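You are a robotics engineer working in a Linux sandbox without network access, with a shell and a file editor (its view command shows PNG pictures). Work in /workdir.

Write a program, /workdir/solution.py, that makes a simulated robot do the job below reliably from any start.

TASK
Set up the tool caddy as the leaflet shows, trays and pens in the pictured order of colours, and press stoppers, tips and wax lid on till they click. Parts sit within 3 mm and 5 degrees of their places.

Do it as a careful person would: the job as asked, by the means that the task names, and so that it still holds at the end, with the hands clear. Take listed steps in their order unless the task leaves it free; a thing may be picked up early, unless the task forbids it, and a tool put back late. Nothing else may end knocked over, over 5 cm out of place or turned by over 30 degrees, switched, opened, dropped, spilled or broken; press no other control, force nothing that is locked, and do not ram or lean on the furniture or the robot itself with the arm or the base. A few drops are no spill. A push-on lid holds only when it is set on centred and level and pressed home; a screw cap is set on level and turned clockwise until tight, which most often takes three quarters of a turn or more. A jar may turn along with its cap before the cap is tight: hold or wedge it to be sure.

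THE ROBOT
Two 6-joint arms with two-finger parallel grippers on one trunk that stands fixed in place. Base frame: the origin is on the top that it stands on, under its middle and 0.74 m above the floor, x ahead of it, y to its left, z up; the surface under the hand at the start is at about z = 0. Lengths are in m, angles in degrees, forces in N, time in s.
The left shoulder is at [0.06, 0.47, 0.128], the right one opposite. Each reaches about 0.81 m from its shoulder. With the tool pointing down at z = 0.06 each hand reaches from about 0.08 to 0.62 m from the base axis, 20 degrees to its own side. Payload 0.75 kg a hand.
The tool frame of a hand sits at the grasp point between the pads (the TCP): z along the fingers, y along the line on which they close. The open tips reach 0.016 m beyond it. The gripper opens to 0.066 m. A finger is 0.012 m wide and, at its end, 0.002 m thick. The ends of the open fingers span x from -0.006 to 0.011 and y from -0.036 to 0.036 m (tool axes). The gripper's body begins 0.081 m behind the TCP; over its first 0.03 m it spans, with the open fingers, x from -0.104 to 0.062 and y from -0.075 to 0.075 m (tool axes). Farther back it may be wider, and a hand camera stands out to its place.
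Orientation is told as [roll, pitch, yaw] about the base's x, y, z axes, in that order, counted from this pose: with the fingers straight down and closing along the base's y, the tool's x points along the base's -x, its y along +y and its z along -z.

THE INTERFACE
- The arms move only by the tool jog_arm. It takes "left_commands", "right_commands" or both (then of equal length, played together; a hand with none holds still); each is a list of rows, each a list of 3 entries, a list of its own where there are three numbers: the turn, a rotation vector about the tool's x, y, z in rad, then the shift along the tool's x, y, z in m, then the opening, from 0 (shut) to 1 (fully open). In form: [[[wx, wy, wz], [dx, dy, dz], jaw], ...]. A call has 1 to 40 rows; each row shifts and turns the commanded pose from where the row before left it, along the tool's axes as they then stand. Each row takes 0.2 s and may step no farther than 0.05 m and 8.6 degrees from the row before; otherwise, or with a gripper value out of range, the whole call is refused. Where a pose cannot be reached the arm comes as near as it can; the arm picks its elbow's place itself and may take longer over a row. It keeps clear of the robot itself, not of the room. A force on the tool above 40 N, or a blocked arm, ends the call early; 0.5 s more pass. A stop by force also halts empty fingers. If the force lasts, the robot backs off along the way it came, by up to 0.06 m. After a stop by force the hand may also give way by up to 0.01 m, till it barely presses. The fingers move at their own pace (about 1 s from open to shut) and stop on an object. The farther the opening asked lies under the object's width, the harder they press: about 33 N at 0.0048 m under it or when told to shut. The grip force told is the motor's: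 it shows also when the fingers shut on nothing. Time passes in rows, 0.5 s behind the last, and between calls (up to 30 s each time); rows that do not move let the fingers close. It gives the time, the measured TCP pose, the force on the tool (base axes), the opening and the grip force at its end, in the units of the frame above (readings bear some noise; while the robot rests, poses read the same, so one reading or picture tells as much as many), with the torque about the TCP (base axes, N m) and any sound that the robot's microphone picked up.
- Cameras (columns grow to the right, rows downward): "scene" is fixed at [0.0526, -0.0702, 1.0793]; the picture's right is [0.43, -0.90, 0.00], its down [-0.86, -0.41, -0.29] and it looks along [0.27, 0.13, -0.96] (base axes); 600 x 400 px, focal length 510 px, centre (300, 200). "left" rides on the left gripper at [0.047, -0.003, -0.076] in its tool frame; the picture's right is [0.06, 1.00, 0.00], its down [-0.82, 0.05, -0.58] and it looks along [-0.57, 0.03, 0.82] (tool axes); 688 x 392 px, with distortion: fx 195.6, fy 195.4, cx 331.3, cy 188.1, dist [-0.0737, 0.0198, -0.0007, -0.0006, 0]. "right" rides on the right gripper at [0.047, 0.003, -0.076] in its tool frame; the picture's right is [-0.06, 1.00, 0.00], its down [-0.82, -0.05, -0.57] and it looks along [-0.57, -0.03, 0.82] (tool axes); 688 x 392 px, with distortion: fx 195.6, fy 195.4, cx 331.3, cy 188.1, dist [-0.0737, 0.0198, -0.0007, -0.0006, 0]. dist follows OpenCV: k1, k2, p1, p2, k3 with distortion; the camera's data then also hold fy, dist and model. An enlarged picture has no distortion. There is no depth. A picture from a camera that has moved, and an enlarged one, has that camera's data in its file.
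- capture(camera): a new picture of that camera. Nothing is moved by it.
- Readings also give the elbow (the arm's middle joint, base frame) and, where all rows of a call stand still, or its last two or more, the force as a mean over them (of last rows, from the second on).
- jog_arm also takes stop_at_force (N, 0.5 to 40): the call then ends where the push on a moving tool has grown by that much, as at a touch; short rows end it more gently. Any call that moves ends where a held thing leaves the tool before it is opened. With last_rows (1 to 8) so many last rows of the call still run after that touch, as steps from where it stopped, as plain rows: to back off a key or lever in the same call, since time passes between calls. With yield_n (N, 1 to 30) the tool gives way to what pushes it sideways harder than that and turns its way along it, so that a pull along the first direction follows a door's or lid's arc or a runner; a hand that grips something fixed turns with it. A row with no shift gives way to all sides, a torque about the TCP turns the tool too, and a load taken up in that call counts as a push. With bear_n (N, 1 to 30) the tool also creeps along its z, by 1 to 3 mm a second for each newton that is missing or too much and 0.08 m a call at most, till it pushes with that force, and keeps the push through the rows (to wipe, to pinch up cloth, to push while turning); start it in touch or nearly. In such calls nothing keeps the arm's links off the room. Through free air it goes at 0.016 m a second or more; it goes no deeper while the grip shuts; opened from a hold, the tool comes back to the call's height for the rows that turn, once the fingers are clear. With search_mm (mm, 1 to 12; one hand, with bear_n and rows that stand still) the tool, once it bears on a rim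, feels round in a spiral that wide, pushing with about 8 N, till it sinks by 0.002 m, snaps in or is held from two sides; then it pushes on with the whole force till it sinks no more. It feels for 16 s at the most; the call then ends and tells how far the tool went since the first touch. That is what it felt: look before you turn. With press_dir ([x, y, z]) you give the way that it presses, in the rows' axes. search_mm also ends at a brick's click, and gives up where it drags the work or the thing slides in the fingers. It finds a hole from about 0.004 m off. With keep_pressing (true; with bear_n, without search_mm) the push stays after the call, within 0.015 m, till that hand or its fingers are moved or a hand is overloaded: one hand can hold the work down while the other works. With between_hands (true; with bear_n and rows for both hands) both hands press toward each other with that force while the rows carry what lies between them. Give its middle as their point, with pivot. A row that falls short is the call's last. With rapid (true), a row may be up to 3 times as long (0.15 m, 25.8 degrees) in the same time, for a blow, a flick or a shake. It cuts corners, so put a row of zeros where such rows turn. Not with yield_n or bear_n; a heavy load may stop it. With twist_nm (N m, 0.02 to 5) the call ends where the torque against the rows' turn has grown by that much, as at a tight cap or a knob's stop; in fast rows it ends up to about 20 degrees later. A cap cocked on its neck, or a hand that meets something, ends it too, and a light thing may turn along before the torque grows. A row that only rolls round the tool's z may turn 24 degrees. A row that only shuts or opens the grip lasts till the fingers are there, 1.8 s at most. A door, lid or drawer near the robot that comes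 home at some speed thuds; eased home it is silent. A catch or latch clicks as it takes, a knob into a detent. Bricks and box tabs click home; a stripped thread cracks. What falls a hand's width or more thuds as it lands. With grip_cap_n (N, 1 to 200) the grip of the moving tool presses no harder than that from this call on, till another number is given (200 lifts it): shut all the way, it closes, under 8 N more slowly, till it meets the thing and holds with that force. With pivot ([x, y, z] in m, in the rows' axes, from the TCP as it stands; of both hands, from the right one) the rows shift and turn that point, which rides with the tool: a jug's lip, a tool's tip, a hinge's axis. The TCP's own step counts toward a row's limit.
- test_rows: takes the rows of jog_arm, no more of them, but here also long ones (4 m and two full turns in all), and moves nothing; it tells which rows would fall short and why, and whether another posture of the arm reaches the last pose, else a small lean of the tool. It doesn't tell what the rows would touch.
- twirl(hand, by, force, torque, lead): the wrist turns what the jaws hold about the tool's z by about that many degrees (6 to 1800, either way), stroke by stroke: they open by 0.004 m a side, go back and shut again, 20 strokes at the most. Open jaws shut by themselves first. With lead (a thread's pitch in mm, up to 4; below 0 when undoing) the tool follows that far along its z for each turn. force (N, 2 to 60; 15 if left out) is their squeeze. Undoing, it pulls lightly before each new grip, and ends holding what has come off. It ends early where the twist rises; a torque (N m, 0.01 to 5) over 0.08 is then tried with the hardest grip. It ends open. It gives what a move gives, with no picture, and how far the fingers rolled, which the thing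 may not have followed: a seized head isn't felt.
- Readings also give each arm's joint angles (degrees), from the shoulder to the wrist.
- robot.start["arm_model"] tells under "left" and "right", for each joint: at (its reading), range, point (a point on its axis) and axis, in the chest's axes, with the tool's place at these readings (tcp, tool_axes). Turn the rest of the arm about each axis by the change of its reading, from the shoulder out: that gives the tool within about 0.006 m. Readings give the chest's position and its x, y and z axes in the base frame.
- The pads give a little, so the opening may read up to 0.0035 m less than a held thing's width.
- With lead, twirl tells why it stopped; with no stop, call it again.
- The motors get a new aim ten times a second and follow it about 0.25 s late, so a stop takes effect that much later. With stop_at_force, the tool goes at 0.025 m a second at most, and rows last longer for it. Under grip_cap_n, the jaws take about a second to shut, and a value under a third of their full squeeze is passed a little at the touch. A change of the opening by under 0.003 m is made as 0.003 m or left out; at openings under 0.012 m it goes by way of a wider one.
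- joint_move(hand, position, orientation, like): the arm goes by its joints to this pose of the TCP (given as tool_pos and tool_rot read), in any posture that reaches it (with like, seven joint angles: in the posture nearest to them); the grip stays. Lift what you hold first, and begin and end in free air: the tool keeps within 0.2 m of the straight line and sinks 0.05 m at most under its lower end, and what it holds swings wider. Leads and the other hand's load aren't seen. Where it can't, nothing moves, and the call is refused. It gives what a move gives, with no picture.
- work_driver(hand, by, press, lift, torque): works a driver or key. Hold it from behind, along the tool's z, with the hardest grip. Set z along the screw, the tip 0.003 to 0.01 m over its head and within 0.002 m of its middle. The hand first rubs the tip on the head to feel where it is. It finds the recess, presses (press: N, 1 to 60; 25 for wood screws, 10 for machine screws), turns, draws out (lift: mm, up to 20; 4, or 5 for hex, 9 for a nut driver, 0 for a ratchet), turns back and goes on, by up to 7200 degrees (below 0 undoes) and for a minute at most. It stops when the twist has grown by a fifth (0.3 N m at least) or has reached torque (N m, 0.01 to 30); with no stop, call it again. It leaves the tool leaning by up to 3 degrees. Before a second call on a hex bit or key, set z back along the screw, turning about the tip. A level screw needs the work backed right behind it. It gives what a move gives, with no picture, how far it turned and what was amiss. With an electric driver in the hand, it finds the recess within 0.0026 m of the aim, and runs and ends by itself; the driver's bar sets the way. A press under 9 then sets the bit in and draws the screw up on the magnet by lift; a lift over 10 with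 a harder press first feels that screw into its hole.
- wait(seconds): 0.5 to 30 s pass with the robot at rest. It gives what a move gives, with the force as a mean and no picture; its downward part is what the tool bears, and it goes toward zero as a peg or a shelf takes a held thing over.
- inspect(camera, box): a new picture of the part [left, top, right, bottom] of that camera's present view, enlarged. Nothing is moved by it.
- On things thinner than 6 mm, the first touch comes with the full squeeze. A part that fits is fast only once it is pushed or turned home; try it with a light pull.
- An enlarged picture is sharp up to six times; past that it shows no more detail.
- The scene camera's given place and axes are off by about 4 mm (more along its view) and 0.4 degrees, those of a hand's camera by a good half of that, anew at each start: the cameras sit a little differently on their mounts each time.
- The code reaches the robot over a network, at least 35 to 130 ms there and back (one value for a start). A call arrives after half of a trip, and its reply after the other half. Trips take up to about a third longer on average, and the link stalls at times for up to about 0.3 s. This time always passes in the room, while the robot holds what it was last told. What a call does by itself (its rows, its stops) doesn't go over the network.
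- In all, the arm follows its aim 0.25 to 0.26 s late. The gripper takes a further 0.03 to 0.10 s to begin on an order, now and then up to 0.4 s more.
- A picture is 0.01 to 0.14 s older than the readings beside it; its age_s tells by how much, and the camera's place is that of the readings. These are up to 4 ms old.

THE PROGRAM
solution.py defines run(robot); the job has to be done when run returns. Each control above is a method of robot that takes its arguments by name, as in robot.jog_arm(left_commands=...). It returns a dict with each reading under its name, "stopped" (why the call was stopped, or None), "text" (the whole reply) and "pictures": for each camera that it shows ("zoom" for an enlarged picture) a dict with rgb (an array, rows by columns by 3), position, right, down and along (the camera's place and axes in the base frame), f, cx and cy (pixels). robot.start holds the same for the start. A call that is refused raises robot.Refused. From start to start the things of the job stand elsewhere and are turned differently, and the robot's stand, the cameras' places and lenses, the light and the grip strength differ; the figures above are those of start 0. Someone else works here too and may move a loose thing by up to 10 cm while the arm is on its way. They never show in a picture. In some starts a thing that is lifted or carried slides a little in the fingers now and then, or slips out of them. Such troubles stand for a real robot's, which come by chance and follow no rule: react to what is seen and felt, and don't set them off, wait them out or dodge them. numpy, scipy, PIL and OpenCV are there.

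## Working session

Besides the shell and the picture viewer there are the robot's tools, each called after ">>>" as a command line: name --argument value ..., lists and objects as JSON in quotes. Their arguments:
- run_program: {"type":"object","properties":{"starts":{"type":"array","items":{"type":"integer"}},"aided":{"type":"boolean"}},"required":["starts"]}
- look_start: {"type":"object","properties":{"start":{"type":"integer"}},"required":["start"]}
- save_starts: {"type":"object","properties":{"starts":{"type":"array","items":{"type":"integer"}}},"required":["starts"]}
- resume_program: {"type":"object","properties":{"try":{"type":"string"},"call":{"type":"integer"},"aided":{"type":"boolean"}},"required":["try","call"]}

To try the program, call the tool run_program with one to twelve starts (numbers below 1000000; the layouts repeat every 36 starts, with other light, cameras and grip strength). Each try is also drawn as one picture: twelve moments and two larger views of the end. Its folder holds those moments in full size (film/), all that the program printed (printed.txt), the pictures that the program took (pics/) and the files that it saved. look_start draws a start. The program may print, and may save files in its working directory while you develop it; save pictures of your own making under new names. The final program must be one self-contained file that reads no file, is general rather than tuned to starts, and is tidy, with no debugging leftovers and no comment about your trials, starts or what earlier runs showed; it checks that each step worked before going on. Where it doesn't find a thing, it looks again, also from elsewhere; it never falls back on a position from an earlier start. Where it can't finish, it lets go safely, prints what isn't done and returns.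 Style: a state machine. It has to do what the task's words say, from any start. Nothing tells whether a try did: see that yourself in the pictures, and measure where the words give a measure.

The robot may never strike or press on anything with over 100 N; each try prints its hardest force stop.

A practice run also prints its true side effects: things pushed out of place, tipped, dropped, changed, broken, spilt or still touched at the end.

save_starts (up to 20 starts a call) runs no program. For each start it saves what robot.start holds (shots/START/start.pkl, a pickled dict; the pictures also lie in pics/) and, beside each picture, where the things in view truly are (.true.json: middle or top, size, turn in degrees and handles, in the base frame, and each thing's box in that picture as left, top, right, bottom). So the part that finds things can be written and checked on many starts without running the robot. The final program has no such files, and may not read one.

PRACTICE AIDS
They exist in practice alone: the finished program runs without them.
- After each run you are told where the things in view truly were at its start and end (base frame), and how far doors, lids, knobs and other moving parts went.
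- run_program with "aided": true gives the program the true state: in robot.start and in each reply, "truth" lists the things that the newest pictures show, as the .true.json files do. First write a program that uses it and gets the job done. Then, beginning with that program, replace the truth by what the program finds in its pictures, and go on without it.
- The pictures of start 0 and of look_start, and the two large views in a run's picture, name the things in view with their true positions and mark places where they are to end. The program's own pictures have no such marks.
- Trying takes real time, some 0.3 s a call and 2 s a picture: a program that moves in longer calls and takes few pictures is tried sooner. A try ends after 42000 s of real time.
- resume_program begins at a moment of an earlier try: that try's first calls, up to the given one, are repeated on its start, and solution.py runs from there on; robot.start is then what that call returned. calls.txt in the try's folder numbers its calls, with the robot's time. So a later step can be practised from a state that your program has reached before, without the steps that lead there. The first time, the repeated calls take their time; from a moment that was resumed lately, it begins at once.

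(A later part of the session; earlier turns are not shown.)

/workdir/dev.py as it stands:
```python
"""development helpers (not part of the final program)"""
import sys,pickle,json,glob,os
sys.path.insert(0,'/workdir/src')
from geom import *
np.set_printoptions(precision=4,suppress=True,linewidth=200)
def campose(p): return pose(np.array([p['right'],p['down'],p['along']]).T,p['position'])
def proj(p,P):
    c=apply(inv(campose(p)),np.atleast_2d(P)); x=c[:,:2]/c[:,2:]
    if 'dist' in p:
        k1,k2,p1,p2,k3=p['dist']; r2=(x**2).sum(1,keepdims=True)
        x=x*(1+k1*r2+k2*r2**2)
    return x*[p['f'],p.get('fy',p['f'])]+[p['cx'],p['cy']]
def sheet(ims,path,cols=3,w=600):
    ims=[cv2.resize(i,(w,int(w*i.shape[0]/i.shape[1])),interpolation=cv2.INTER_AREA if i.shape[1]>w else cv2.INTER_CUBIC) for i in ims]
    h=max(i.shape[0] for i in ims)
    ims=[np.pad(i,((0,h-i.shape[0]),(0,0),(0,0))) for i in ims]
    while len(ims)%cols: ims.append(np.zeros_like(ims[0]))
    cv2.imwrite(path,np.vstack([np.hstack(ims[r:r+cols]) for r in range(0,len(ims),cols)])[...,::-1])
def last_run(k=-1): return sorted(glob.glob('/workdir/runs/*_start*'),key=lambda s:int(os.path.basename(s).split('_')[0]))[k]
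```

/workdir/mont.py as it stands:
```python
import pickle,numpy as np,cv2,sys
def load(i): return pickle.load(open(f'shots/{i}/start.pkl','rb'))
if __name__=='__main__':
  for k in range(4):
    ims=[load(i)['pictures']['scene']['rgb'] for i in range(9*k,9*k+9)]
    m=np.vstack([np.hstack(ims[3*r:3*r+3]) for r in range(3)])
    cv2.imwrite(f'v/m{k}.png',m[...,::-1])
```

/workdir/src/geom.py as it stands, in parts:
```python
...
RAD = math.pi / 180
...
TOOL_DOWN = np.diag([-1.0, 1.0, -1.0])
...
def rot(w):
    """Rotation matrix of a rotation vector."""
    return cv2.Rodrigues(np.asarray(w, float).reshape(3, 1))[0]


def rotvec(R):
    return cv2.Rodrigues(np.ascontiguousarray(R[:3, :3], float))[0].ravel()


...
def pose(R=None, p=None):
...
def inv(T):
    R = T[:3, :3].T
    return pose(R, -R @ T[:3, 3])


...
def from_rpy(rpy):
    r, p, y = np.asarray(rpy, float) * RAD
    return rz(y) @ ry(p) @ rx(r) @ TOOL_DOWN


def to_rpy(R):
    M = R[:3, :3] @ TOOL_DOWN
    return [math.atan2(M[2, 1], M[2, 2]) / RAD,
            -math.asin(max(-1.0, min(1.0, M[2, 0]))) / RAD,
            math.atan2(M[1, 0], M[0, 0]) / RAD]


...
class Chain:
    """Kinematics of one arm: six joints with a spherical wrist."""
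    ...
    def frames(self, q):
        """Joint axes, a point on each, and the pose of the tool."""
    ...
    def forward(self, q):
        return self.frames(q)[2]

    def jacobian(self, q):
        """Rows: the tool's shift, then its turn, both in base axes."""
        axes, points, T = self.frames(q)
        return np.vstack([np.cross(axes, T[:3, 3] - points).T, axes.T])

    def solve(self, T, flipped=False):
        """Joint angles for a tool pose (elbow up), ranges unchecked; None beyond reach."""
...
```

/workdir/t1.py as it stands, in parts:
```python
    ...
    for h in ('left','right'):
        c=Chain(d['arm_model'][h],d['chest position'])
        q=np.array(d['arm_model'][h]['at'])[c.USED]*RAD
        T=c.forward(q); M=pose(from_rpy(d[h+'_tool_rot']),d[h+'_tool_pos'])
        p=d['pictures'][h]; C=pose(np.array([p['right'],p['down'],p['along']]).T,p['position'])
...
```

```bash
cd /workdir; cp runs/007_start13/log.pkl log7.pkl; python3 -c "
from dev import *
L,M=pickle.load(open('log7.pkl','rb'))
print([(i,l['tag'],l['r']['left_grip_width']) for i,l in enumerate(L)],len(M))
sheet([L[i]['zoom']['rgb'] for i in (0,1,8,9,16,17,18,19,2,3,10,14)],'v/a.png')
"
```

```text
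[(0, 'all -90 1', 0.066), (1, 'tip -90 1', 0.066), (2, 'own 1', 0.066), (3, 'ownw 1', 0.066), (4, 'all -90 0.6', 0.04), (5, 'tip -90 0.6', 0.04), (6, 'own 0.6', 0.04), (7, 'ownw 0.6', 0.04), (8, 'all -90 0.25', 0.017), (9, 'tip -90 0.25', 0.017), (10, 'own 0.25', 0.017), (11, 'ownw 0.25', 0.017), (12, 'all -90 0', 0.0), (13, 'tip -90 0', 0.0), (14, 'own 0', 0.0), (15, 'ownw 0', 0.0), (16, 'all 0 0.25', 0.0161), (17, 'tip 0 0.25', 0.0161), (18, 'all -135 0.25', 0.0161), (19, 'tip -135 0.25', 0.0161), (20, 'all -180 0.25', 0.0161), (21, 'tip -180 0.25', 0.0161), (22, 'all 90 0.25', 0.0161), (23, 'tip 90 0.25', 0.0161)] 176
```

View /workdir/v/a.png

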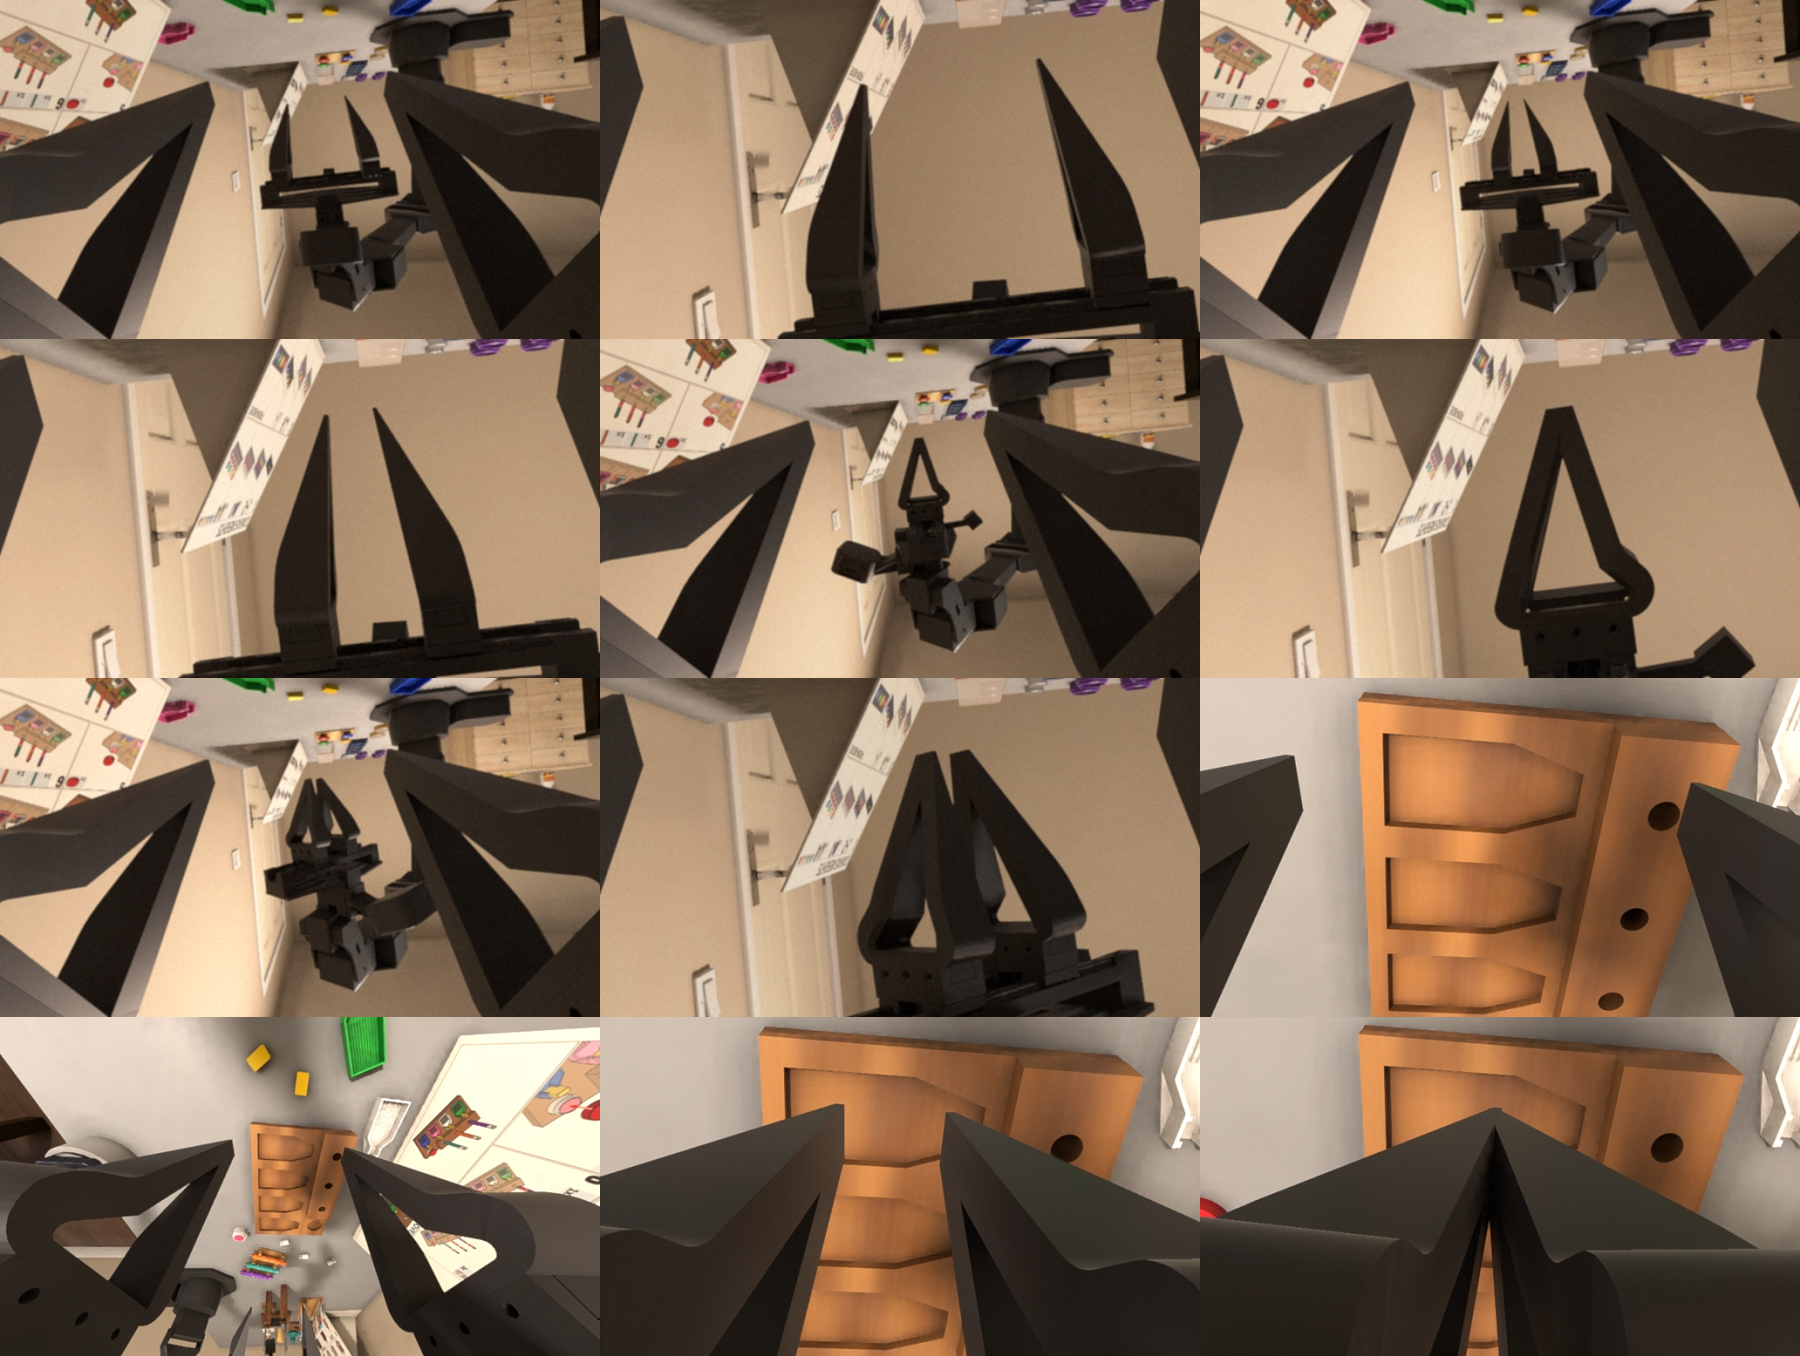

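```bash
cd /workdir; cat > t2.py <<'E'
from dev import *
from mont import load
import matplotlib; matplotlib.use('Agg'); import matplotlib.pyplot as plt
L,M=pickle.load(open('log7.pkl','rb')); st=load(13)
ch={h:Chain(st['arm_model'][h],st['chest position']) for h in ('left','right')}
fig,ax=plt.subplots(4,6,figsize=(20,11))
for hi,h in enumerate(ch):
    c=ch[h]; E=[];S=[];Q=[];TAU=[];D=[];E1=[];MV=[];prev=None
    for m in M:
        r=m['r2']; q=np.array(r[h+'_joint angles'])[c.USED]*RAD
        E.append((q-m['qc'][h])/RAD); S.append(m['step']/RAD); Q.append(q)
        E1.append(np.array(m['r'][h+'_joint angles'])[c.USED]-q/RAD)
        TAU.append(c.jacobian(q).T@np.r_[r[h+'_wrist_force'],r[h+'_ft_torque']])
        a,p,T=c.frames(q)
        com=[(p[1]+p[2])/2,(p[2]+p[3])/2,p[3]+0.08*T[:3,2]]
        g=[sum(np.cross(com[k]-p[j],[0,0,-9.81*mm])@a[j] for k,mm in enumerate([0.8,0.75,0.75]) if k>=[0,0,1,2,2,2][j]) for j in range(6)]
        D.append(g)
    E,S,Q,TAU,D,E1=map(np.array,(E,S,Q,TAU,D,E1))
    print(h,'creep after call',E1.std(0),np.abs(E1).max(0))
    for j in range(6):
        big=np.arange(len(E))%8<4
        x=D[:,j] if 0<j<5 else Q[:,j]
        ax[2*hi,j].scatter(x[big],E[big,j],c=np.sign(S[big,j]),cmap='coolwarm',s=12); ax[2*hi,j].grid()
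        ax[2*hi+1,j].scatter(E[:,j],TAU[:,j],s=8); ax[2*hi+1,j].grid()
        print(j,np.polyfit(E[:,j]*RAD,TAU[:,j],1))
plt.tight_layout(); plt.savefig('v/a.png',dpi=80)
E
python3 t2.py
```

```text
Traceback (most recent call last):
  File "/workdir/t2.py", line 3, in <module>
    import matplotlib; matplotlib.use('Agg'); import matplotlib.pyplot as plt
    ^^^^^^^^^^^^^^^^^
ModuleNotFoundError: No module named 'matplotlib'
```

```bash
cd /workdir; cat >> dev.py <<'E'
def scatter(x,y,c=None,title='',w=300,h=230,line=False):
    im=np.full((h,w,3),255,np.uint8); x=np.asarray(x,float); y=np.asarray(y,float)
    x0,x1,y0,y1=x.min(),x.max()+1e-9,y.min(),y.max()+1e-9
    f=lambda a,b:(int(35+(a-x0)/(x1-x0)*(w-45)),int(h-20-(b-y0)/(y1-y0)*(h-40)))
    if y0<0<y1: cv2.line(im,f(x0,0),f(x1,0),(190,190,190))
    if x0<0<x1: cv2.line(im,f(0,y0),f(0,y1),(190,190,190))
    cols=[(0,0,220),(220,0,0),(0,150,0),(200,140,0),(150,0,150),(0,150,150)]
    for i in range(len(x)): cv2.circle(im,f(x[i],y[i]),2,cols[int(c[i])%6 if c is not None else 0],-1)
    for t,p in [(title,(60,12)),(f'{y1:.3g}',(0,24)),(f'{y0:.3g}',(0,h-20)),(f'{x0:.3g}',(30,h-4)),(f'{x1:.3g}',(w-45,h-4))]: cv2.putText(im,t,p,0,0.4,(0,0,0))
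    return im
E
python3 - <<'E'
s=open('/workdir/t2.py').read()
s=s.replace("import matplotlib; matplotlib.use('Agg'); import matplotlib.pyplot as plt\n","").replace("fig,ax=plt.subplots(4,6,figsize=(20,11))","ims=[None]*24")
s=s.replace("ax[2*hi,j].scatter(x[big],E[big,j],c=np.sign(S[big,j]),cmap='coolwarm',s=12); ax[2*hi,j].grid()","ims[12*hi+j]=scatter(x[big],E[big,j],S[big,j]>0,f'{h} err{j} vs g')")
s=s.replace("ax[2*hi+1,j].scatter(E[:,j],TAU[:,j],s=8); ax[2*hi+1,j].grid()","ims[12*hi+6+j]=scatter(E[:,j],TAU[:,j],None,'tau vs err')")
s=s.replace("plt.tight_layout(); plt.savefig('v/a.png',dpi=80)","sheet(ims,'v/a.png',6,300)")
open('/workdir/t2.py','w').write(s)
E
python3 t2.py
```

```text
left creep after call [0.0601 0.0711 0.0622 0.0794 0.0921 0.081 ] [0.2 0.3 0.2 0.4 0.4 0.4]
0 [36.4758 -0.0101]
1 [46.852  -0.5422]
2 [145.7799  -0.5774]
3 [20.5679  0.0073]
4 [26.3085 -0.2115]
5 [2.1951 0.0003]
right creep after call [0.0642 0.0686 0.0776 0.0987 0.0648 0.0938] [0.3 0.3 0.2 0.7 0.3 0.5]
0 [15.3242 -0.0041]
1 [64.0568 -0.623 ]
2 [189.241  -0.751]
3 [6.5021 0.0072]
4 [65.8706 -0.2205]
5 [1.8901 0.0036]
```

View /workdir/v/a.png

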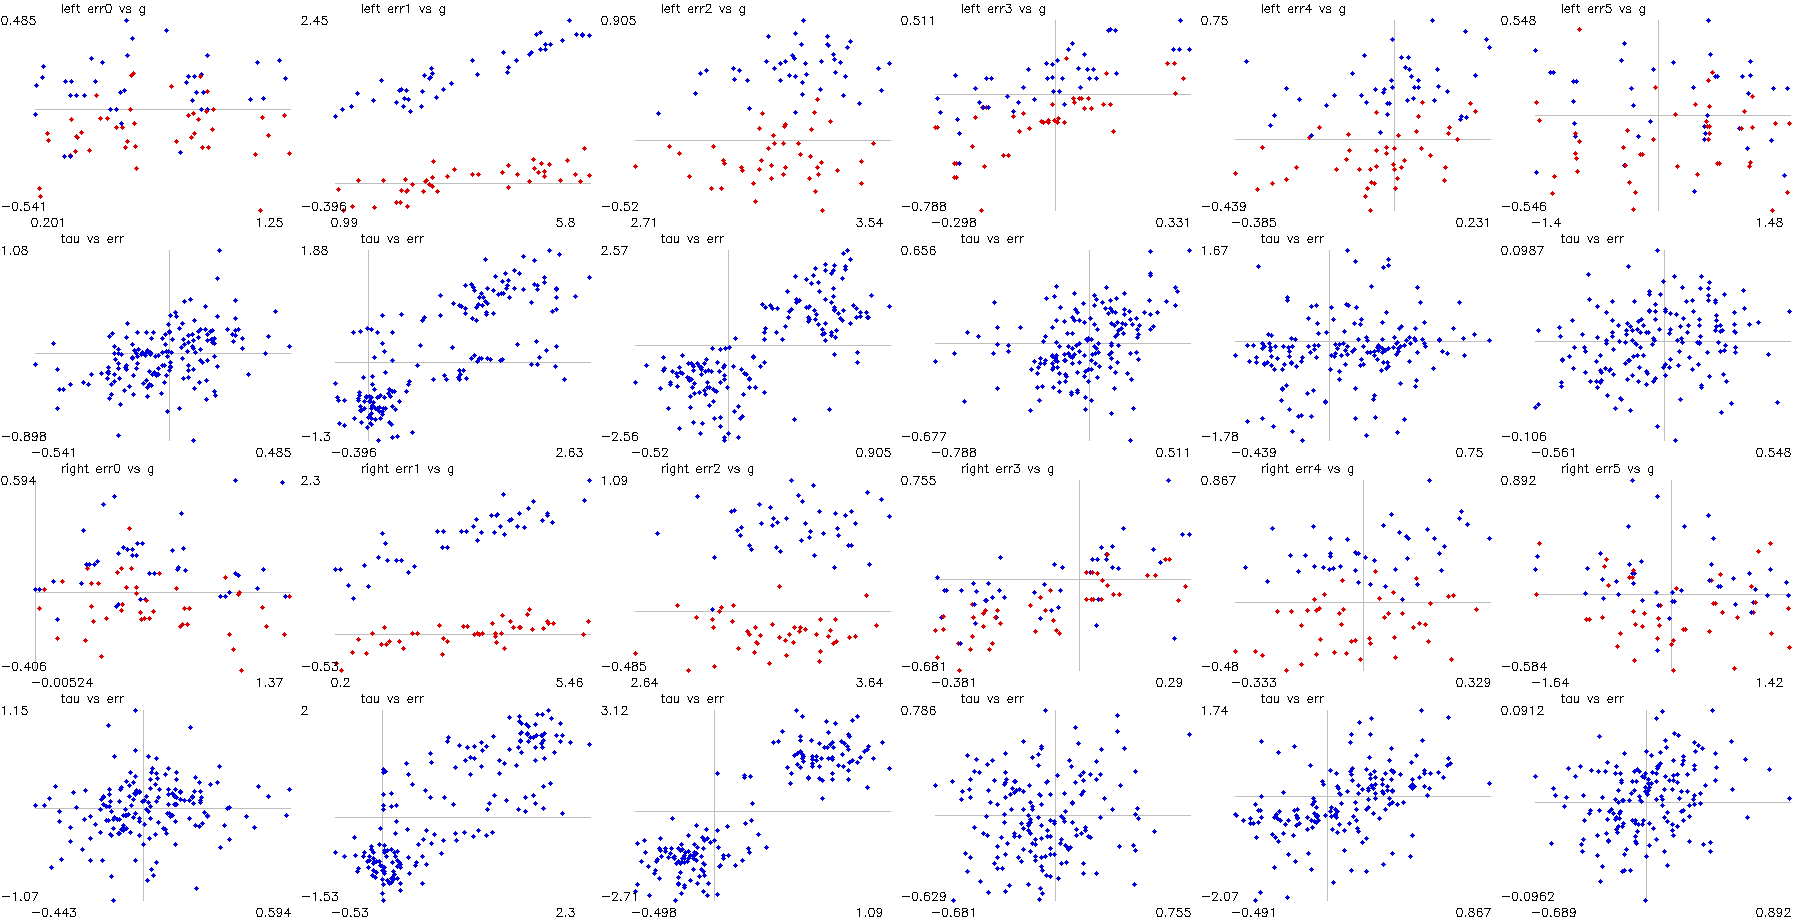

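```bash
cd /workdir; cat > t3.py <<'E'
from dev import *
from mont import load
L,M=pickle.load(open('log7.pkl','rb')); st=load(13)
ch={h:Chain(st['arm_model'][h],st['chest position']) for h in ('left','right')}
for h in ch:
  c=ch[h]
  for mode in (0,0.5,1):
    E=[];S=[]
    for i,m in enumerate(M):
        q0=m['qc'][h]-m['step']
        if i%8==0: C=c.forward(q0)
        for k in range(m['n']):
            D=inv(c.forward(q0+m['step']*k/m['n']))@c.forward(q0+m['step']*(k+1)/m['n'])
            C=C@pose(D[:3,:3],rot(rotvec(D)*mode)@D[:3,3])
        r=m['r2']; q=c.solve(pose(from_rpy(r[h+'_tool_rot']),r[h+'_tool_pos'])); q=np.array(r[h+'_joint angles'])[c.USED]*RAD
        E.append((q-c.solve(C))/RAD); S.append(m['step'])
    E=np.array(E);S=np.array(S); big=np.arange(len(E))%8<4
    print(h,mode,[ (round(E[big&(S[:,j]>0),j].mean(),2),round(E[big&(S[:,j]>0),j].std(),2),round(E[big&(S[:,j]<0),j].mean(),2),round(E[big&(S[:,j]<0),j].std(),2)) for j in range(6)].__repr__().replace('np.float64',''))
    if mode==0 and h=='left':
        for i in range(32): print(i%8,M[i]['n'],np.round(S[i]/RAD,1),np.round(E[i],2),round(M[i]['r']['t']-M[i-1]['r2']['t'],1))
E
python3 t3.py
```

```text
left 0 [((-0.11), (0.16), (0.1), (0.17)), ((0.04), (0.21), (1.66), (0.4)), ((-0.13), (0.18), (0.54), (0.16)), ((-0.17), (0.21), (0.11), (0.2)), ((-0.1), (0.16), (0.34), (0.17)), ((-0.15), (0.21), (0.05), (0.23))]
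0 1 [1.5 2.5 2.5 1.5 1.5 1.5] [-0.31 -0.28 -0.21 -0.57  0.15  0.25] -551.3
1 6 [-1.5 -2.5 -2.5 -1.5 -1.5 -1.5] [ 0.39  1.42  0.49 -0.17  0.25  0.35] 1.8
2 1 [-1.5 -2.5 -2.5 -1.5 -1.5 -1.5] [ 0.49  1.22  0.59 -0.27  0.15  0.55] 0.7
3 1 [1.5 2.5 2.5 1.5 1.5 1.5] [ 0.19 -0.28  0.09 -0.47 -0.25  0.05] 0.8
4 6 [-1.5  2.5  2.5 -1.5 -1.5  1.5] [ 0.09 -0.08 -0.21 -0.17  0.25  0.15] 1.8
5 3 [-0.6 -0.5  0.2 -0.6 -0.1 -0.1] [-0.06  0.47 -0.13  0.14  0.27 -0.16] 1.2
6 1 [ 0.3  0.2  0.4 -0.4 -0.1  0.5] [-0.09  0.26 -0.29 -0.17  0.35  0.07] 0.8
7 1 [ 0.9 -1.3  1.5  0.8  0.5  0.2] [-0.18  1.32 -0.1  -0.08 -0.02 -0.19] 0.9
0 6 [1.5 2.5 2.5 1.5 1.5 1.5] [-0.15  0.16 -0.26 -0.06  0.17 -0.45] 7.4
1 6 [-1.5 -2.5 -2.5 -1.5 -1.5 -1.5] [0.15 2.26 0.34 0.24 0.37 0.05] 1.8
2 6 [-1.5 -2.5 -2.5 -1.5 -1.5 -1.5] [ 0.15  1.96  0.64 -0.06  0.37  0.15] 1.8
3 6 [1.5 2.5 2.5 1.5 1.5 1.5] [-0.25  0.36 -0.26 -0.16 -0.13 -0.55] 1.8
4 6 [ 1.5  2.5 -2.5 -1.5  1.5 -1.5] [-0.15  0.16  0.64  0.04 -0.33  0.15] 1.8
5 1 [ 0.   0.7  1.  -0.4  1.1 -0.8] [-0.18  0.28 -0.36  0.21  0.18  0.25] 0.8
6 1 [-0.4  0.9  0.   1.2  0.1 -0.4] [ 0.32  0.25 -0.11 -0.29  0.07  0.23] 0.7
7 6 [-0.2 -1.1 -1.3  0.4  0.3  0.8] [ 0.15  1.34  0.47 -0.07  0.12 -0.45] 2.0
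0 1 [1.5 2.5 2.5 1.5 1.5 1.5] [ 0.19  0.21 -0.28 -0.41 -0.27  0.16] 5.8
1 3 [-1.5 -2.5 -2.5 -1.5 -1.5 -1.5] [ 0.29  1.51  0.62 -0.01  0.23  0.26] 1.1
2 1 [-1.5 -2.5 -2.5 -1.5 -1.5 -1.5] [ 0.09  1.41  0.72 -0.11  0.33 -0.04] 0.8
3 3 [1.5 2.5 2.5 1.5 1.5 1.5] [-0.21  0.11 -0.28 -0.41  0.03 -0.14] 1.1
4 1 [-1.5  2.5  2.5 -1.5  1.5 -1.5] [-0.01 -0.09  0.12  0.09 -0.27 -0.04] 0.8
5 6 [ 0.7  0.8  0.8  0.  -0.9 -0.1] [-0.2   0.02  0.07  0.04 -0.01 -0.16] 1.8
6 6 [-0.5 -1.4  0.3 -0.3 -0.6 -0.6] [ 0.06  1.44 -0.19 -0.02  0.4   0.27] 1.8
7 1 [ 0.2  0.4  1.3 -0.   0.6  0.8] [-0.1   1.08 -0.21 -0.11 -0.22  0.03] 0.9
0 1 [1.5 2.5 2.5 1.5 1.5 1.5] [-0.17  0.1  -0.36  0.25  0.08 -0.28] 5.9
1 1 [-1.5 -2.5 -2.5 -1.5 -1.5 -1.5] [0.23 2.   0.54 0.35 0.28 0.22] 0.8
2 3 [-1.5 -2.5 -2.5 -1.5 -1.5 -1.5] [0.13 2.   0.54 0.05 0.28 0.22] 1.2
3 3 [1.5 2.5 2.5 1.5 1.5 1.5] [-0.47  0.3  -0.46 -0.05 -0.12 -0.28] 1.2
4 3 [ 1.5 -2.5  2.5  1.5  1.5  1.5] [-0.07  2.   -0.16 -0.15 -0.12  0.02] 1.3
5 6 [-0.3  1.4  0.4 -0.3 -1.2 -0.8] [ 0.12  0.62  0.19  0.13 -0.06  0.31] 1.7
6 1 [ 0.7 -0.1 -0.3  1.  -0.8 -0.4] [-0.13  0.67  0.38 -0.05  0.41 -0.04] 0.9
7 1 [-0.3  0.6 -0.7 -0.4 -1.   0.4] [ 0.15  0.28  0.44  0.01  0.28 -0.08] 1.0
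left 0.5 [((-0.21), (0.17), (0.02), (0.17)), ((0.45), (0.35), (2.04), (0.43)), ((-0.3), (0.25), (0.4), (0.2)), ((-0.12), (0.18), (0.16), (0.15)), ((-0.31), (0.23), (0.13), (0.2)), ((-0.31), (0.26), (-0.09), (0.24))]
left 1 [((-0.31), (0.22), (-0.06), (0.19)), ((0.86), (0.65), (2.41), (0.55)), ((-0.46), (0.4), (0.26), (0.31)), ((-0.07), (0.24), (0.22), (0.2)), ((-0.52), (0.39), (-0.07), (0.31)), ((-0.48), (0.46), (-0.23), (0.37))]
right 0 [((-0.07), (0.14), (0.15), (0.17)), ((-0.0), (0.18), (1.47), (0.38)), ((-0.18), (0.15), (0.7), (0.2)), ((-0.21), (0.21), (-0.01), (0.24)), ((-0.16), (0.18), (0.36), (0.17)), ((-0.11), (0.24), (0.14), (0.24))]
right 0.5 [((-0.17), (0.17), (0.06), (0.15)), ((0.41), (0.33), (1.85), (0.44)), ((-0.3), (0.2), (0.62), (0.22)), ((-0.17), (0.18), (0.04), (0.22)), ((-0.4), (0.24), (0.11), (0.19)), ((-0.3), (0.32), (-0.03), (0.23))]
right 1 [((-0.28), (0.24), (-0.03), (0.18)), ((0.82), (0.61), (2.22), (0.56)), ((-0.41), (0.31), (0.53), (0.28)), ((-0.13), (0.21), (0.09), (0.23)), ((-0.66), (0.41), (-0.14), (0.32)), ((-0.48), (0.49), (-0.2), (0.34))]
```

```bash
cd /workdir; cat > solution.py <<'E'
import sys; sys.path.insert(0,'/workdir')
from dev import *
def run(robot):
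    st=robot.start; h='left'
    c=Chain(st['arm_model'][h],st['chest position'])
    cmd={}
    def jm(T):
        robot.joint_move(hand=h,position=list(T[:3,3]),orientation=to_rpy(T)); cmd[h]=T
    def jog(qs,**k):
        out=[]
        for q in qs:
            T=c.forward(q); D=inv(cmd[h])@T; out.append([list(rotvec(D)),list(D[:3,3]),1]); cmd[h]=T
        r=robot.jog_arm(left_commands=out,**k)
        return r
    rd=lambda r:c.solve(pose(from_rpy(r[h+'_tool_rot']),r[h+'_tool_pos']))
    T=pose(TOOL_DOWN,[0.36,0.12,0.12]); q0=c.solve(T); jm(T)
    OUT={}
    for name,v,st_ in (('base',np.eye(6)[0],0.04),('elbow',np.eye(6)[2],0.08),('sh',np.eye(6)[1],0.15),('wr',np.eye(6)[4],0.06)):
        L=[]
        for k in list(range(0,16))+list(range(14,-16,-1))+list(range(-14,1)):
            q=q0+v*k*st_*RAD; r=jog([q]); L.append(np.r_[k*st_,(rd(r)-q0)/RAD,r[h+'_tool_pos']])
        OUT[name]=np.array(L)
    for n,hold in ((1,0),(4,0),(10,0),(4,3)):
        L=[]
        d=np.array([1,2.5,1.5,1,1,1])*RAD
        for k in range(6):
            jog([q0-d]*2); r=jog([q0-d*(1-(i+1)/n) for i in range(n)]+[q0]*hold); L.append(np.r_[(rd(r)-q0)/RAD,(np.array(r[h+'_tool_pos'])-T[:3,3])*1000])
        print(n,hold);print(np.round(L,2))
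    pickle.dump(OUT,open('log.pkl','wb'))
E
```

```text
(no output)
```

>>> run_program --starts '[13]'

```text
start 13: the program ran to its end; ended at 256 s after 293 calls; force stops 0; side effects: none; picture: runs/008_start13/film.png
truly, at the start (base frame, m): tool caddy middle [0.331, -0.042, 0.017], turned -91.0 degrees; spouted tray middle [0.389, 0.214, 0.009], turned 26.0 degrees; spouted tray middle [0.463, 0.094, 0.009], turned 178.0 degrees; spouted tray middle [0.569, 0.307, 0.009], turned 110.0 degrees; spouted tray middle [0.121, 0.289, 0.009], turned 162.0 degrees; resin pen middle [0.24, -0.375, 0.019], turned -114.0 degrees; resin pen middle [0.279, -0.285, 0.019], turned -114.0 degrees; resin pen middle [0.259, -0.331, 0.019], turned -114.0 degrees; wax pot middle [0.208, -0.186, 0.011], turned -104.0 degrees; spout stopper middle [0.324, 0.149, 0.005], turned -1.0 degrees; spout stopper middle [0.265, 0.172, 0.005], turned -50.0 degrees; spout stopper middle [0.332, 0.312, 0.005], turned 78.0 degrees; spout stopper middle [0.267, 0.298, 0.005], turned -127.0 degrees; placer tip middle [0.32, -0.223, 0.007], turned -155.0 degrees; placer tip middle [0.475, -0.319, 0.007], turned 47.0 degrees; placer tip middle [0.381, -0.29, 0.007], turned -176.0 degrees
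truly, at the end (base frame, m): tool caddy middle [0.331, -0.042, 0.017], turned -91.0 degrees; spouted tray middle [0.389, 0.214, 0.009], turned 26.0 degrees; spouted tray middle [0.463, 0.094, 0.009], turned 178.0 degrees; spouted tray middle [0.569, 0.307, 0.009], turned 110.0 degrees; spouted tray middle [0.121, 0.289, 0.009], turned 162.0 degrees; resin pen middle [0.24, -0.375, 0.019], turned -114.0 degrees; resin pen middle [0.279, -0.285, 0.019], turned -114.0 degrees; resin pen middle [0.259, -0.331, 0.019], turned -114.0 degrees; wax pot middle [0.208, -0.186, 0.011], turned -104.0 degrees; spout stopper middle [0.324, 0.149, 0.005], turned -1.0 degrees; spout stopper middle [0.265, 0.172, 0.005], turned -50.0 degrees; spout stopper middle [0.332, 0.312, 0.005], turned 78.0 degrees; spout stopper middle [0.267, 0.298, 0.005], turned -127.0 degrees; placer tip middle [0.32, -0.223, 0.007], turned -155.0 degrees; placer tip middle [0.475, -0.319, 0.007], turned 47.0 degrees; placer tip middle [0.381, -0.29, 0.007], turned -176.0 degrees
1 0
[[-0.14 -0.01  0.14 -0.08 -0.19 -0.13  1.1   0.9  -0.6 ]
 [-0.19  0.28 -0.56 -0.23  0.08 -0.14  3.2  -0.2   0.6 ]
 [-0.1   0.42 -0.42 -0.29  0.03 -0.04  2.5  -0.2  -1.2 ]
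 [-0.24  0.05  0.02 -0.3  -0.19 -0.17  2.6   1.5  -0.5 ]
 [-0.3   0.23  0.22 -0.14 -0.44 -0.26  2.5   1.5  -3.  ]
 [-0.31  0.07  0.4  -0.23 -0.66 -0.26  2.8   1.8  -2.6 ]]
4 0
[[-0.04  0.44 -0.14 -0.29 -0.28 -0.18  2.   -0.3  -2.8 ]
 [-0.27  0.05  0.23 -0.13 -0.13 -0.34  1.6   2.2  -1.6 ]
 [-0.07  0.11  0.14 -0.21 -0.16 -0.02  0.9   0.9  -1.6 ]
 [-0.05 -0.    0.06 -0.21  0.03 -0.    0.6   1.   -0.3 ]
 [-0.15  0.16  0.12 -0.29 -0.26 -0.19  1.9   1.2  -1.9 ]
 [-0.08  0.16  0.04 -0.22 -0.26 -0.03  1.5   0.4  -1.5 ]]
10 0
[[-0.11  0.17  0.29 -0.19 -0.1  -0.07  0.5   1.8  -2.9 ]
 [-0.01  0.04  0.31 -0.29 -0.33  0.16  0.6   0.9  -1.9 ]
 [-0.21 -0.24  0.65 -0.14 -0.4   0.03  0.6   2.6  -1.4 ]
 [-0.22 -0.21  0.82  0.   -0.61 -0.02  0.3   2.4  -2.5 ]
 [-0.36 -0.06  0.59 -0.07 -0.45 -0.44  1.6   2.9  -2.5 ]
 [-0.29 -0.18  0.89 -0.07 -0.64 -0.37  0.7   3.1  -3.1 ]]
4 3
[[-0.18 -0.11  0.88 -0.13 -0.62 -0.15  0.2   2.7  -3.6 ]
 [-0.31 -0.27  0.92 -0.13 -0.49 -0.18  0.6   3.8  -2.5 ]
 [-0.32 -0.14  0.77 -0.21 -0.54 -0.37  1.4   3.4  -2.8 ]
 [-0.1  -0.31  0.95 -0.29 -0.63 -0.13 -0.1   2.8  -2.4 ]
 [-0.52 -0.17  0.88 -0.14 -0.7  -0.49  2.5   4.3  -3.1 ]
 [-0.41 -0.15  0.83  0.01 -0.53 -0.31  1.2   3.6  -3.  ]]
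```

```bash
cd /workdir; cat runs/008_start13/printed.txt; python3 -c "
from dev import *
O=pickle.load(open('runs/008_start13/log.pkl','rb'))
ims=[]
for n,j in (('base',0),('elbow',2),('sh',1),('wr',4)):
    L=O[n]; c=[0]*16+[1]*30+[2]*15
    ims.append(scatter(L[:,0],L[:,1+j],c,n,450,350))
for n,j in (('base',4),('elbow',0),('sh',0),('wr',0)):
    L=O[n]; ims.append(scatter(np.arange(len(L)),L[:,1+j],c,n+' other %d'%j,450,350))
sheet(ims,'v/a.png',4,450)
"
```

```text
1 0
[[-0.14 -0.01  0.14 -0.08 -0.19 -0.13  1.1   0.9  -0.6 ]
 [-0.19  0.28 -0.56 -0.23  0.08 -0.14  3.2  -0.2   0.6 ]
 [-0.1   0.42 -0.42 -0.29  0.03 -0.04  2.5  -0.2  -1.2 ]
 [-0.24  0.05  0.02 -0.3  -0.19 -0.17  2.6   1.5  -0.5 ]
 [-0.3   0.23  0.22 -0.14 -0.44 -0.26  2.5   1.5  -3.  ]
 [-0.31  0.07  0.4  -0.23 -0.66 -0.26  2.8   1.8  -2.6 ]]
4 0
[[-0.04  0.44 -0.14 -0.29 -0.28 -0.18  2.   -0.3  -2.8 ]
 [-0.27  0.05  0.23 -0.13 -0.13 -0.34  1.6   2.2  -1.6 ]
 [-0.07  0.11  0.14 -0.21 -0.16 -0.02  0.9   0.9  -1.6 ]
 [-0.05 -0.    0.06 -0.21  0.03 -0.    0.6   1.   -0.3 ]
 [-0.15  0.16  0.12 -0.29 -0.26 -0.19  1.9   1.2  -1.9 ]
 [-0.08  0.16  0.04 -0.22 -0.26 -0.03  1.5   0.4  -1.5 ]]
10 0
[[-0.11  0.17  0.29 -0.19 -0.1  -0.07  0.5   1.8  -2.9 ]
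 [-0.01  0.04  0.31 -0.29 -0.33  0.16  0.6   0.9  -1.9 ]
 [-0.21 -0.24  0.65 -0.14 -0.4   0.03  0.6   2.6  -1.4 ]
 [-0.22 -0.21  0.82  0.   -0.61 -0.02  0.3   2.4  -2.5 ]
 [-0.36 -0.06  0.59 -0.07 -0.45 -0.44  1.6   2.9  -2.5 ]
 [-0.29 -0.18  0.89 -0.07 -0.64 -0.37  0.7   3.1  -3.1 ]]
4 3
[[-0.18 -0.11  0.88 -0.13 -0.62 -0.15  0.2   2.7  -3.6 ]
 [-0.31 -0.27  0.92 -0.13 -0.49 -0.18  0.6   3.8  -2.5 ]
 [-0.32 -0.14  0.77 -0.21 -0.54 -0.37  1.4   3.4  -2.8 ]
 [-0.1  -0.31  0.95 -0.29 -0.63 -0.13 -0.1   2.8  -2.4 ]
 [-0.52 -0.17  0.88 -0.14 -0.7  -0.49  2.5   4.3  -3.1 ]
 [-0.41 -0.15  0.83  0.01 -0.53 -0.31  1.2   3.6  -3.  ]]
```

View /workdir/v/a.png

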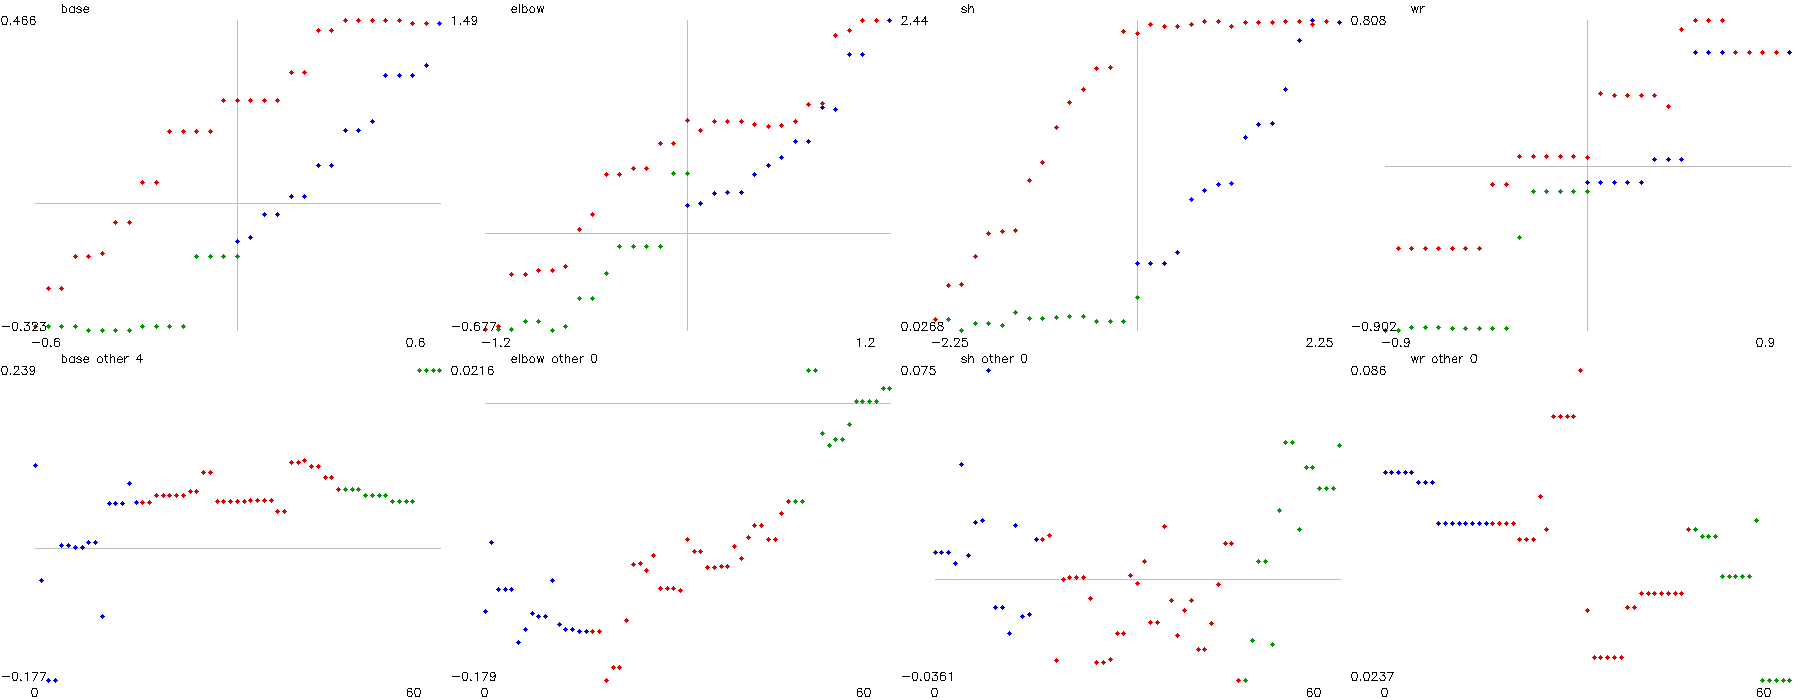

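```bash
cd /workdir; cat > solution.py <<'E'
import sys; sys.path.insert(0,'/workdir')
from dev import *
def run(robot):
    st=robot.start; h='left'
    c=Chain(st['arm_model'][h],st['chest position'])
    def jm(T):
        return robot.joint_move(hand=h,position=list(T[:3,3]),orientation=to_rpy(T))
    rd=lambda r:c.solve(pose(from_rpy(r[h+'_tool_rot']),r[h+'_tool_pos']))
    T=pose(TOOL_DOWN,[0.36,0.12,0.12]); q0=c.solve(T); jm(T)
    def sh(tag,r): print(tag,r['t'],np.round((rd(r)-q0)/RAD,2),np.round((np.array(r[h+'_tool_pos'])-T[:3,3])*1000,1),r[h+'_tool_rot'],r.get(h+'_mean force'))
    for i in range(4): sh('A',robot.jog_arm(left_commands=[[[0,0,0],[0,0.00004,0],1]]*40))
    jm(T)
    for i in range(3): sh('Arot',robot.jog_arm(left_commands=[[[0,0,0.0004],[0,0,0],1]]*40))
    d=np.array([1,2.5,1.5,1,1,1])*RAD
    for i in range(8):
        jm(c.forward(q0-d)); sh('B',jm(T))
    for i in range(8): sh('D',robot.jog_arm(left_commands=[[[0,0,0],[0,0.000001,0],1]]*1+[[[0,0,0],[0,0,0],1]]*4))
    for i in range(8): sh('E',robot.jog_arm(left_commands=[[[0,0,0],[0,0.0002,0],1],[[0,0,0],[0,-0.0002,0],1]]+[[[0,0,0],[0,0,0],1]]*4))
    for i in range(6): sh('F',jm(T))
    for i in range(16): sh('G',jm(c.forward(q0+np.eye(6)[0]*0.04*RAD*i)))
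    jm(T)
    for i in range(12): sh('H',robot.jog_arm(left_commands=[[[0,0,0],[0,0.005,0],1]]*4+[[[0,0,0],[0,-0.001,0],1]]*20))
E
```

```text
(no output)
```

>>> run_program --starts '[13]'

```text
start 13: the program ran to its end; ended at 185 s after 76 calls; force stops 0; side effects: none; picture: runs/009_start13/film.png
truly, at the start (base frame, m): tool caddy middle [0.331, -0.042, 0.017], turned -91.0 degrees; spouted tray middle [0.389, 0.214, 0.009], turned 26.0 degrees; spouted tray middle [0.463, 0.094, 0.009], turned 178.0 degrees; spouted tray middle [0.569, 0.307, 0.009], turned 110.0 degrees; spouted tray middle [0.121, 0.289, 0.009], turned 162.0 degrees; resin pen middle [0.24, -0.375, 0.019], turned -114.0 degrees; resin pen middle [0.279, -0.285, 0.019], turned -114.0 degrees; resin pen middle [0.259, -0.331, 0.019], turned -114.0 degrees; wax pot middle [0.208, -0.186, 0.011], turned -104.0 degrees; spout stopper middle [0.324, 0.149, 0.005], turned -1.0 degrees; spout stopper middle [0.265, 0.172, 0.005], turned -50.0 degrees; spout stopper middle [0.332, 0.312, 0.005], turned 78.0 degrees; spout stopper middle [0.267, 0.298, 0.005], turned -127.0 degrees; placer tip middle [0.32, -0.223, 0.007], turned -155.0 degrees; placer tip middle [0.475, -0.319, 0.007], turned 47.0 degrees; placer tip middle [0.381, -0.29, 0.007], turned -176.0 degrees
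truly, at the end (base frame, m): tool caddy middle [0.331, -0.042, 0.017], turned -91.0 degrees; spouted tray middle [0.389, 0.214, 0.009], turned 26.0 degrees; spouted tray middle [0.463, 0.094, 0.009], turned 178.0 degrees; spouted tray middle [0.569, 0.307, 0.009], turned 110.0 degrees; spouted tray middle [0.121, 0.289, 0.009], turned 162.0 degrees; resin pen middle [0.24, -0.375, 0.019], turned -114.0 degrees; resin pen middle [0.279, -0.285, 0.019], turned -114.0 degrees; resin pen middle [0.259, -0.331, 0.019], turned -114.0 degrees; wax pot middle [0.208, -0.186, 0.011], turned -104.0 degrees; spout stopper middle [0.324, 0.149, 0.005], turned -1.0 degrees; spout stopper middle [0.265, 0.172, 0.005], turned -50.0 degrees; spout stopper middle [0.332, 0.312, 0.005], turned 78.0 degrees; spout stopper middle [0.267, 0.298, 0.005], turned -127.0 degrees; placer tip middle [0.32, -0.223, 0.007], turned -155.0 degrees; placer tip middle [0.475, -0.319, 0.007], turned 47.0 degrees; placer tip middle [0.381, -0.29, 0.007], turned -176.0 degrees
.06 -0.28 -0.08] [ 0.6  0.7 -3.3] [0.2, 0.1, 0.0] None
F 107.0 [-0.09  0.26  0.23 -0.06 -0.28 -0.08] [ 0.6  0.7 -3.3] [0.2, 0.1, 0.0] None
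G 107.7 [-0.09  0.26  0.23 -0.06 -0.28 -0.08] [ 0.6  0.7 -3.3] [0.2, 0.1, 0.0] None
G 108.5 [-0.09  0.26  0.23 -0.06 -0.28 -0.08] [ 0.6  0.7 -3.3] [0.2, 0.1, 0.0] None
G 109.3 [-0.1   0.25  0.27 -0.06 -0.3  -0.09] [ 0.6  0.8 -3.4] [0.2, 0.1, 0.0] None
G 110.1 [-0.1   0.25  0.27 -0.06 -0.3  -0.09] [ 0.6  0.8 -3.4] [0.2, 0.1, 0.0] None
G 110.8 [-0.02  0.25  0.27 -0.06 -0.3  -0.01] [ 0.1  0.4 -3.4] [0.2, 0.1, 0.0] None
G 111.6 [-0.02  0.25  0.27 -0.06 -0.3  -0.01] [ 0.1  0.4 -3.4] [0.2, 0.1, 0.0] None
G 112.4 [ 0.04  0.24  0.28 -0.06 -0.31  0.06] [-0.3  0.1 -3.4] [0.2, 0.1, 0.0] None
G 113.2 [ 0.2   0.46  0.4  -0.08 -0.    0.02] [-2.3  0.6 -5.7] [0.7, 0.5, -0.2] None
G 114.0 [ 0.22  0.46  0.39 -0.14  0.08  0.05] [-2.4  0.8 -5.7] [0.8, 0.5, -0.2] None
G 114.8 [ 0.22  0.46  0.39 -0.14  0.08  0.05] [-2.4  0.8 -5.7] [0.8, 0.5, -0.2] None
G 115.5 [ 0.33  0.5   0.3  -0.14  0.14  0.06] [-2.9  0.1 -5.5] [0.8, 0.5, -0.3] None
G 116.3 [ 0.33  0.5   0.3  -0.14  0.14  0.06] [-2.9  0.1 -5.5] [0.8, 0.5, -0.3] None
G 117.1 [ 0.4   0.45  0.37 -0.14  0.11  0.03] [-3.5 -0.1 -5.5] [0.8, 0.5, -0.4] None
G 117.8 [ 0.4   0.45  0.37 -0.14  0.11  0.03] [-3.5 -0.1 -5.5] [0.8, 0.5, -0.4] None
G 118.6 [ 0.4   0.45  0.37 -0.14  0.11  0.03] [-3.5 -0.1 -5.5] [0.8, 0.5, -0.4] None
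G 119.4 [ 0.49  0.46  0.35 -0.14  0.12  0.02] [-4.  -0.6 -5.5] [0.8, 0.5, -0.5] None
H 125.6 [-0.21  0.2   0.72  0.13 -0.16 -0.25] [-0.9  3.  -5.3] [0.5, 0.6, 0.0] None
H 130.9 [-0.12  0.26  0.62  0.05 -0.17 -0.14] [-0.9  2.3 -5.2] [0.5, 0.5, 0.0] None
H 136.3 [-0.24  0.22  0.73  0.13 -0.18 -0.27] [-0.7  3.1 -5.5] [0.5, 0.6, 0.0] None
H 141.7 [-0.19  0.48  0.44  0.05 -0.21 -0.2 ] [ 0.1  1.9 -6.1] [0.5, 0.5, 0.0] None
H 147.3 [-0.21  0.37  0.54  0.05 -0.2  -0.22] [-0.1  2.4 -5.7] [0.5, 0.5, 0.0] None
H 152.7 [-0.18  0.23  0.78  0.13 -0.24 -0.21] [-1.1  2.8 -5.8] [0.5, 0.6, 0.0] None
H 158.1 [-0.03  0.28  0.66  0.13 -0.17 -0.06] [-1.8  1.8 -5.6] [0.5, 0.6, 0.0] None
H 163.4 [-0.14  0.24  0.71  0.05 -0.25 -0.15] [-0.9  2.5 -5.6] [0.5, 0.5, 0.0] None
H 168.8 [-0.16  0.22  0.67  0.05 -0.19 -0.17] [-0.8  2.6 -5.2] [0.5, 0.5, 0.0] None
H 174.2 [-0.23  0.12  0.87  0.13 -0.22 -0.26] [-1.1  3.4 -5.4] [0.5, 0.6, 0.0] None
H 179.6 [-0.13  0.27  0.61  0.05 -0.18 -0.15] [-0.8  2.3 -5.3] [0.5, 0.5, 0.0] None
H 184.9 [-0.17  0.15  0.85  0.13 -0.23 -0.2 ] [-1.4  3.  -5.5] [0.5, 0.6, 0.0] None
```

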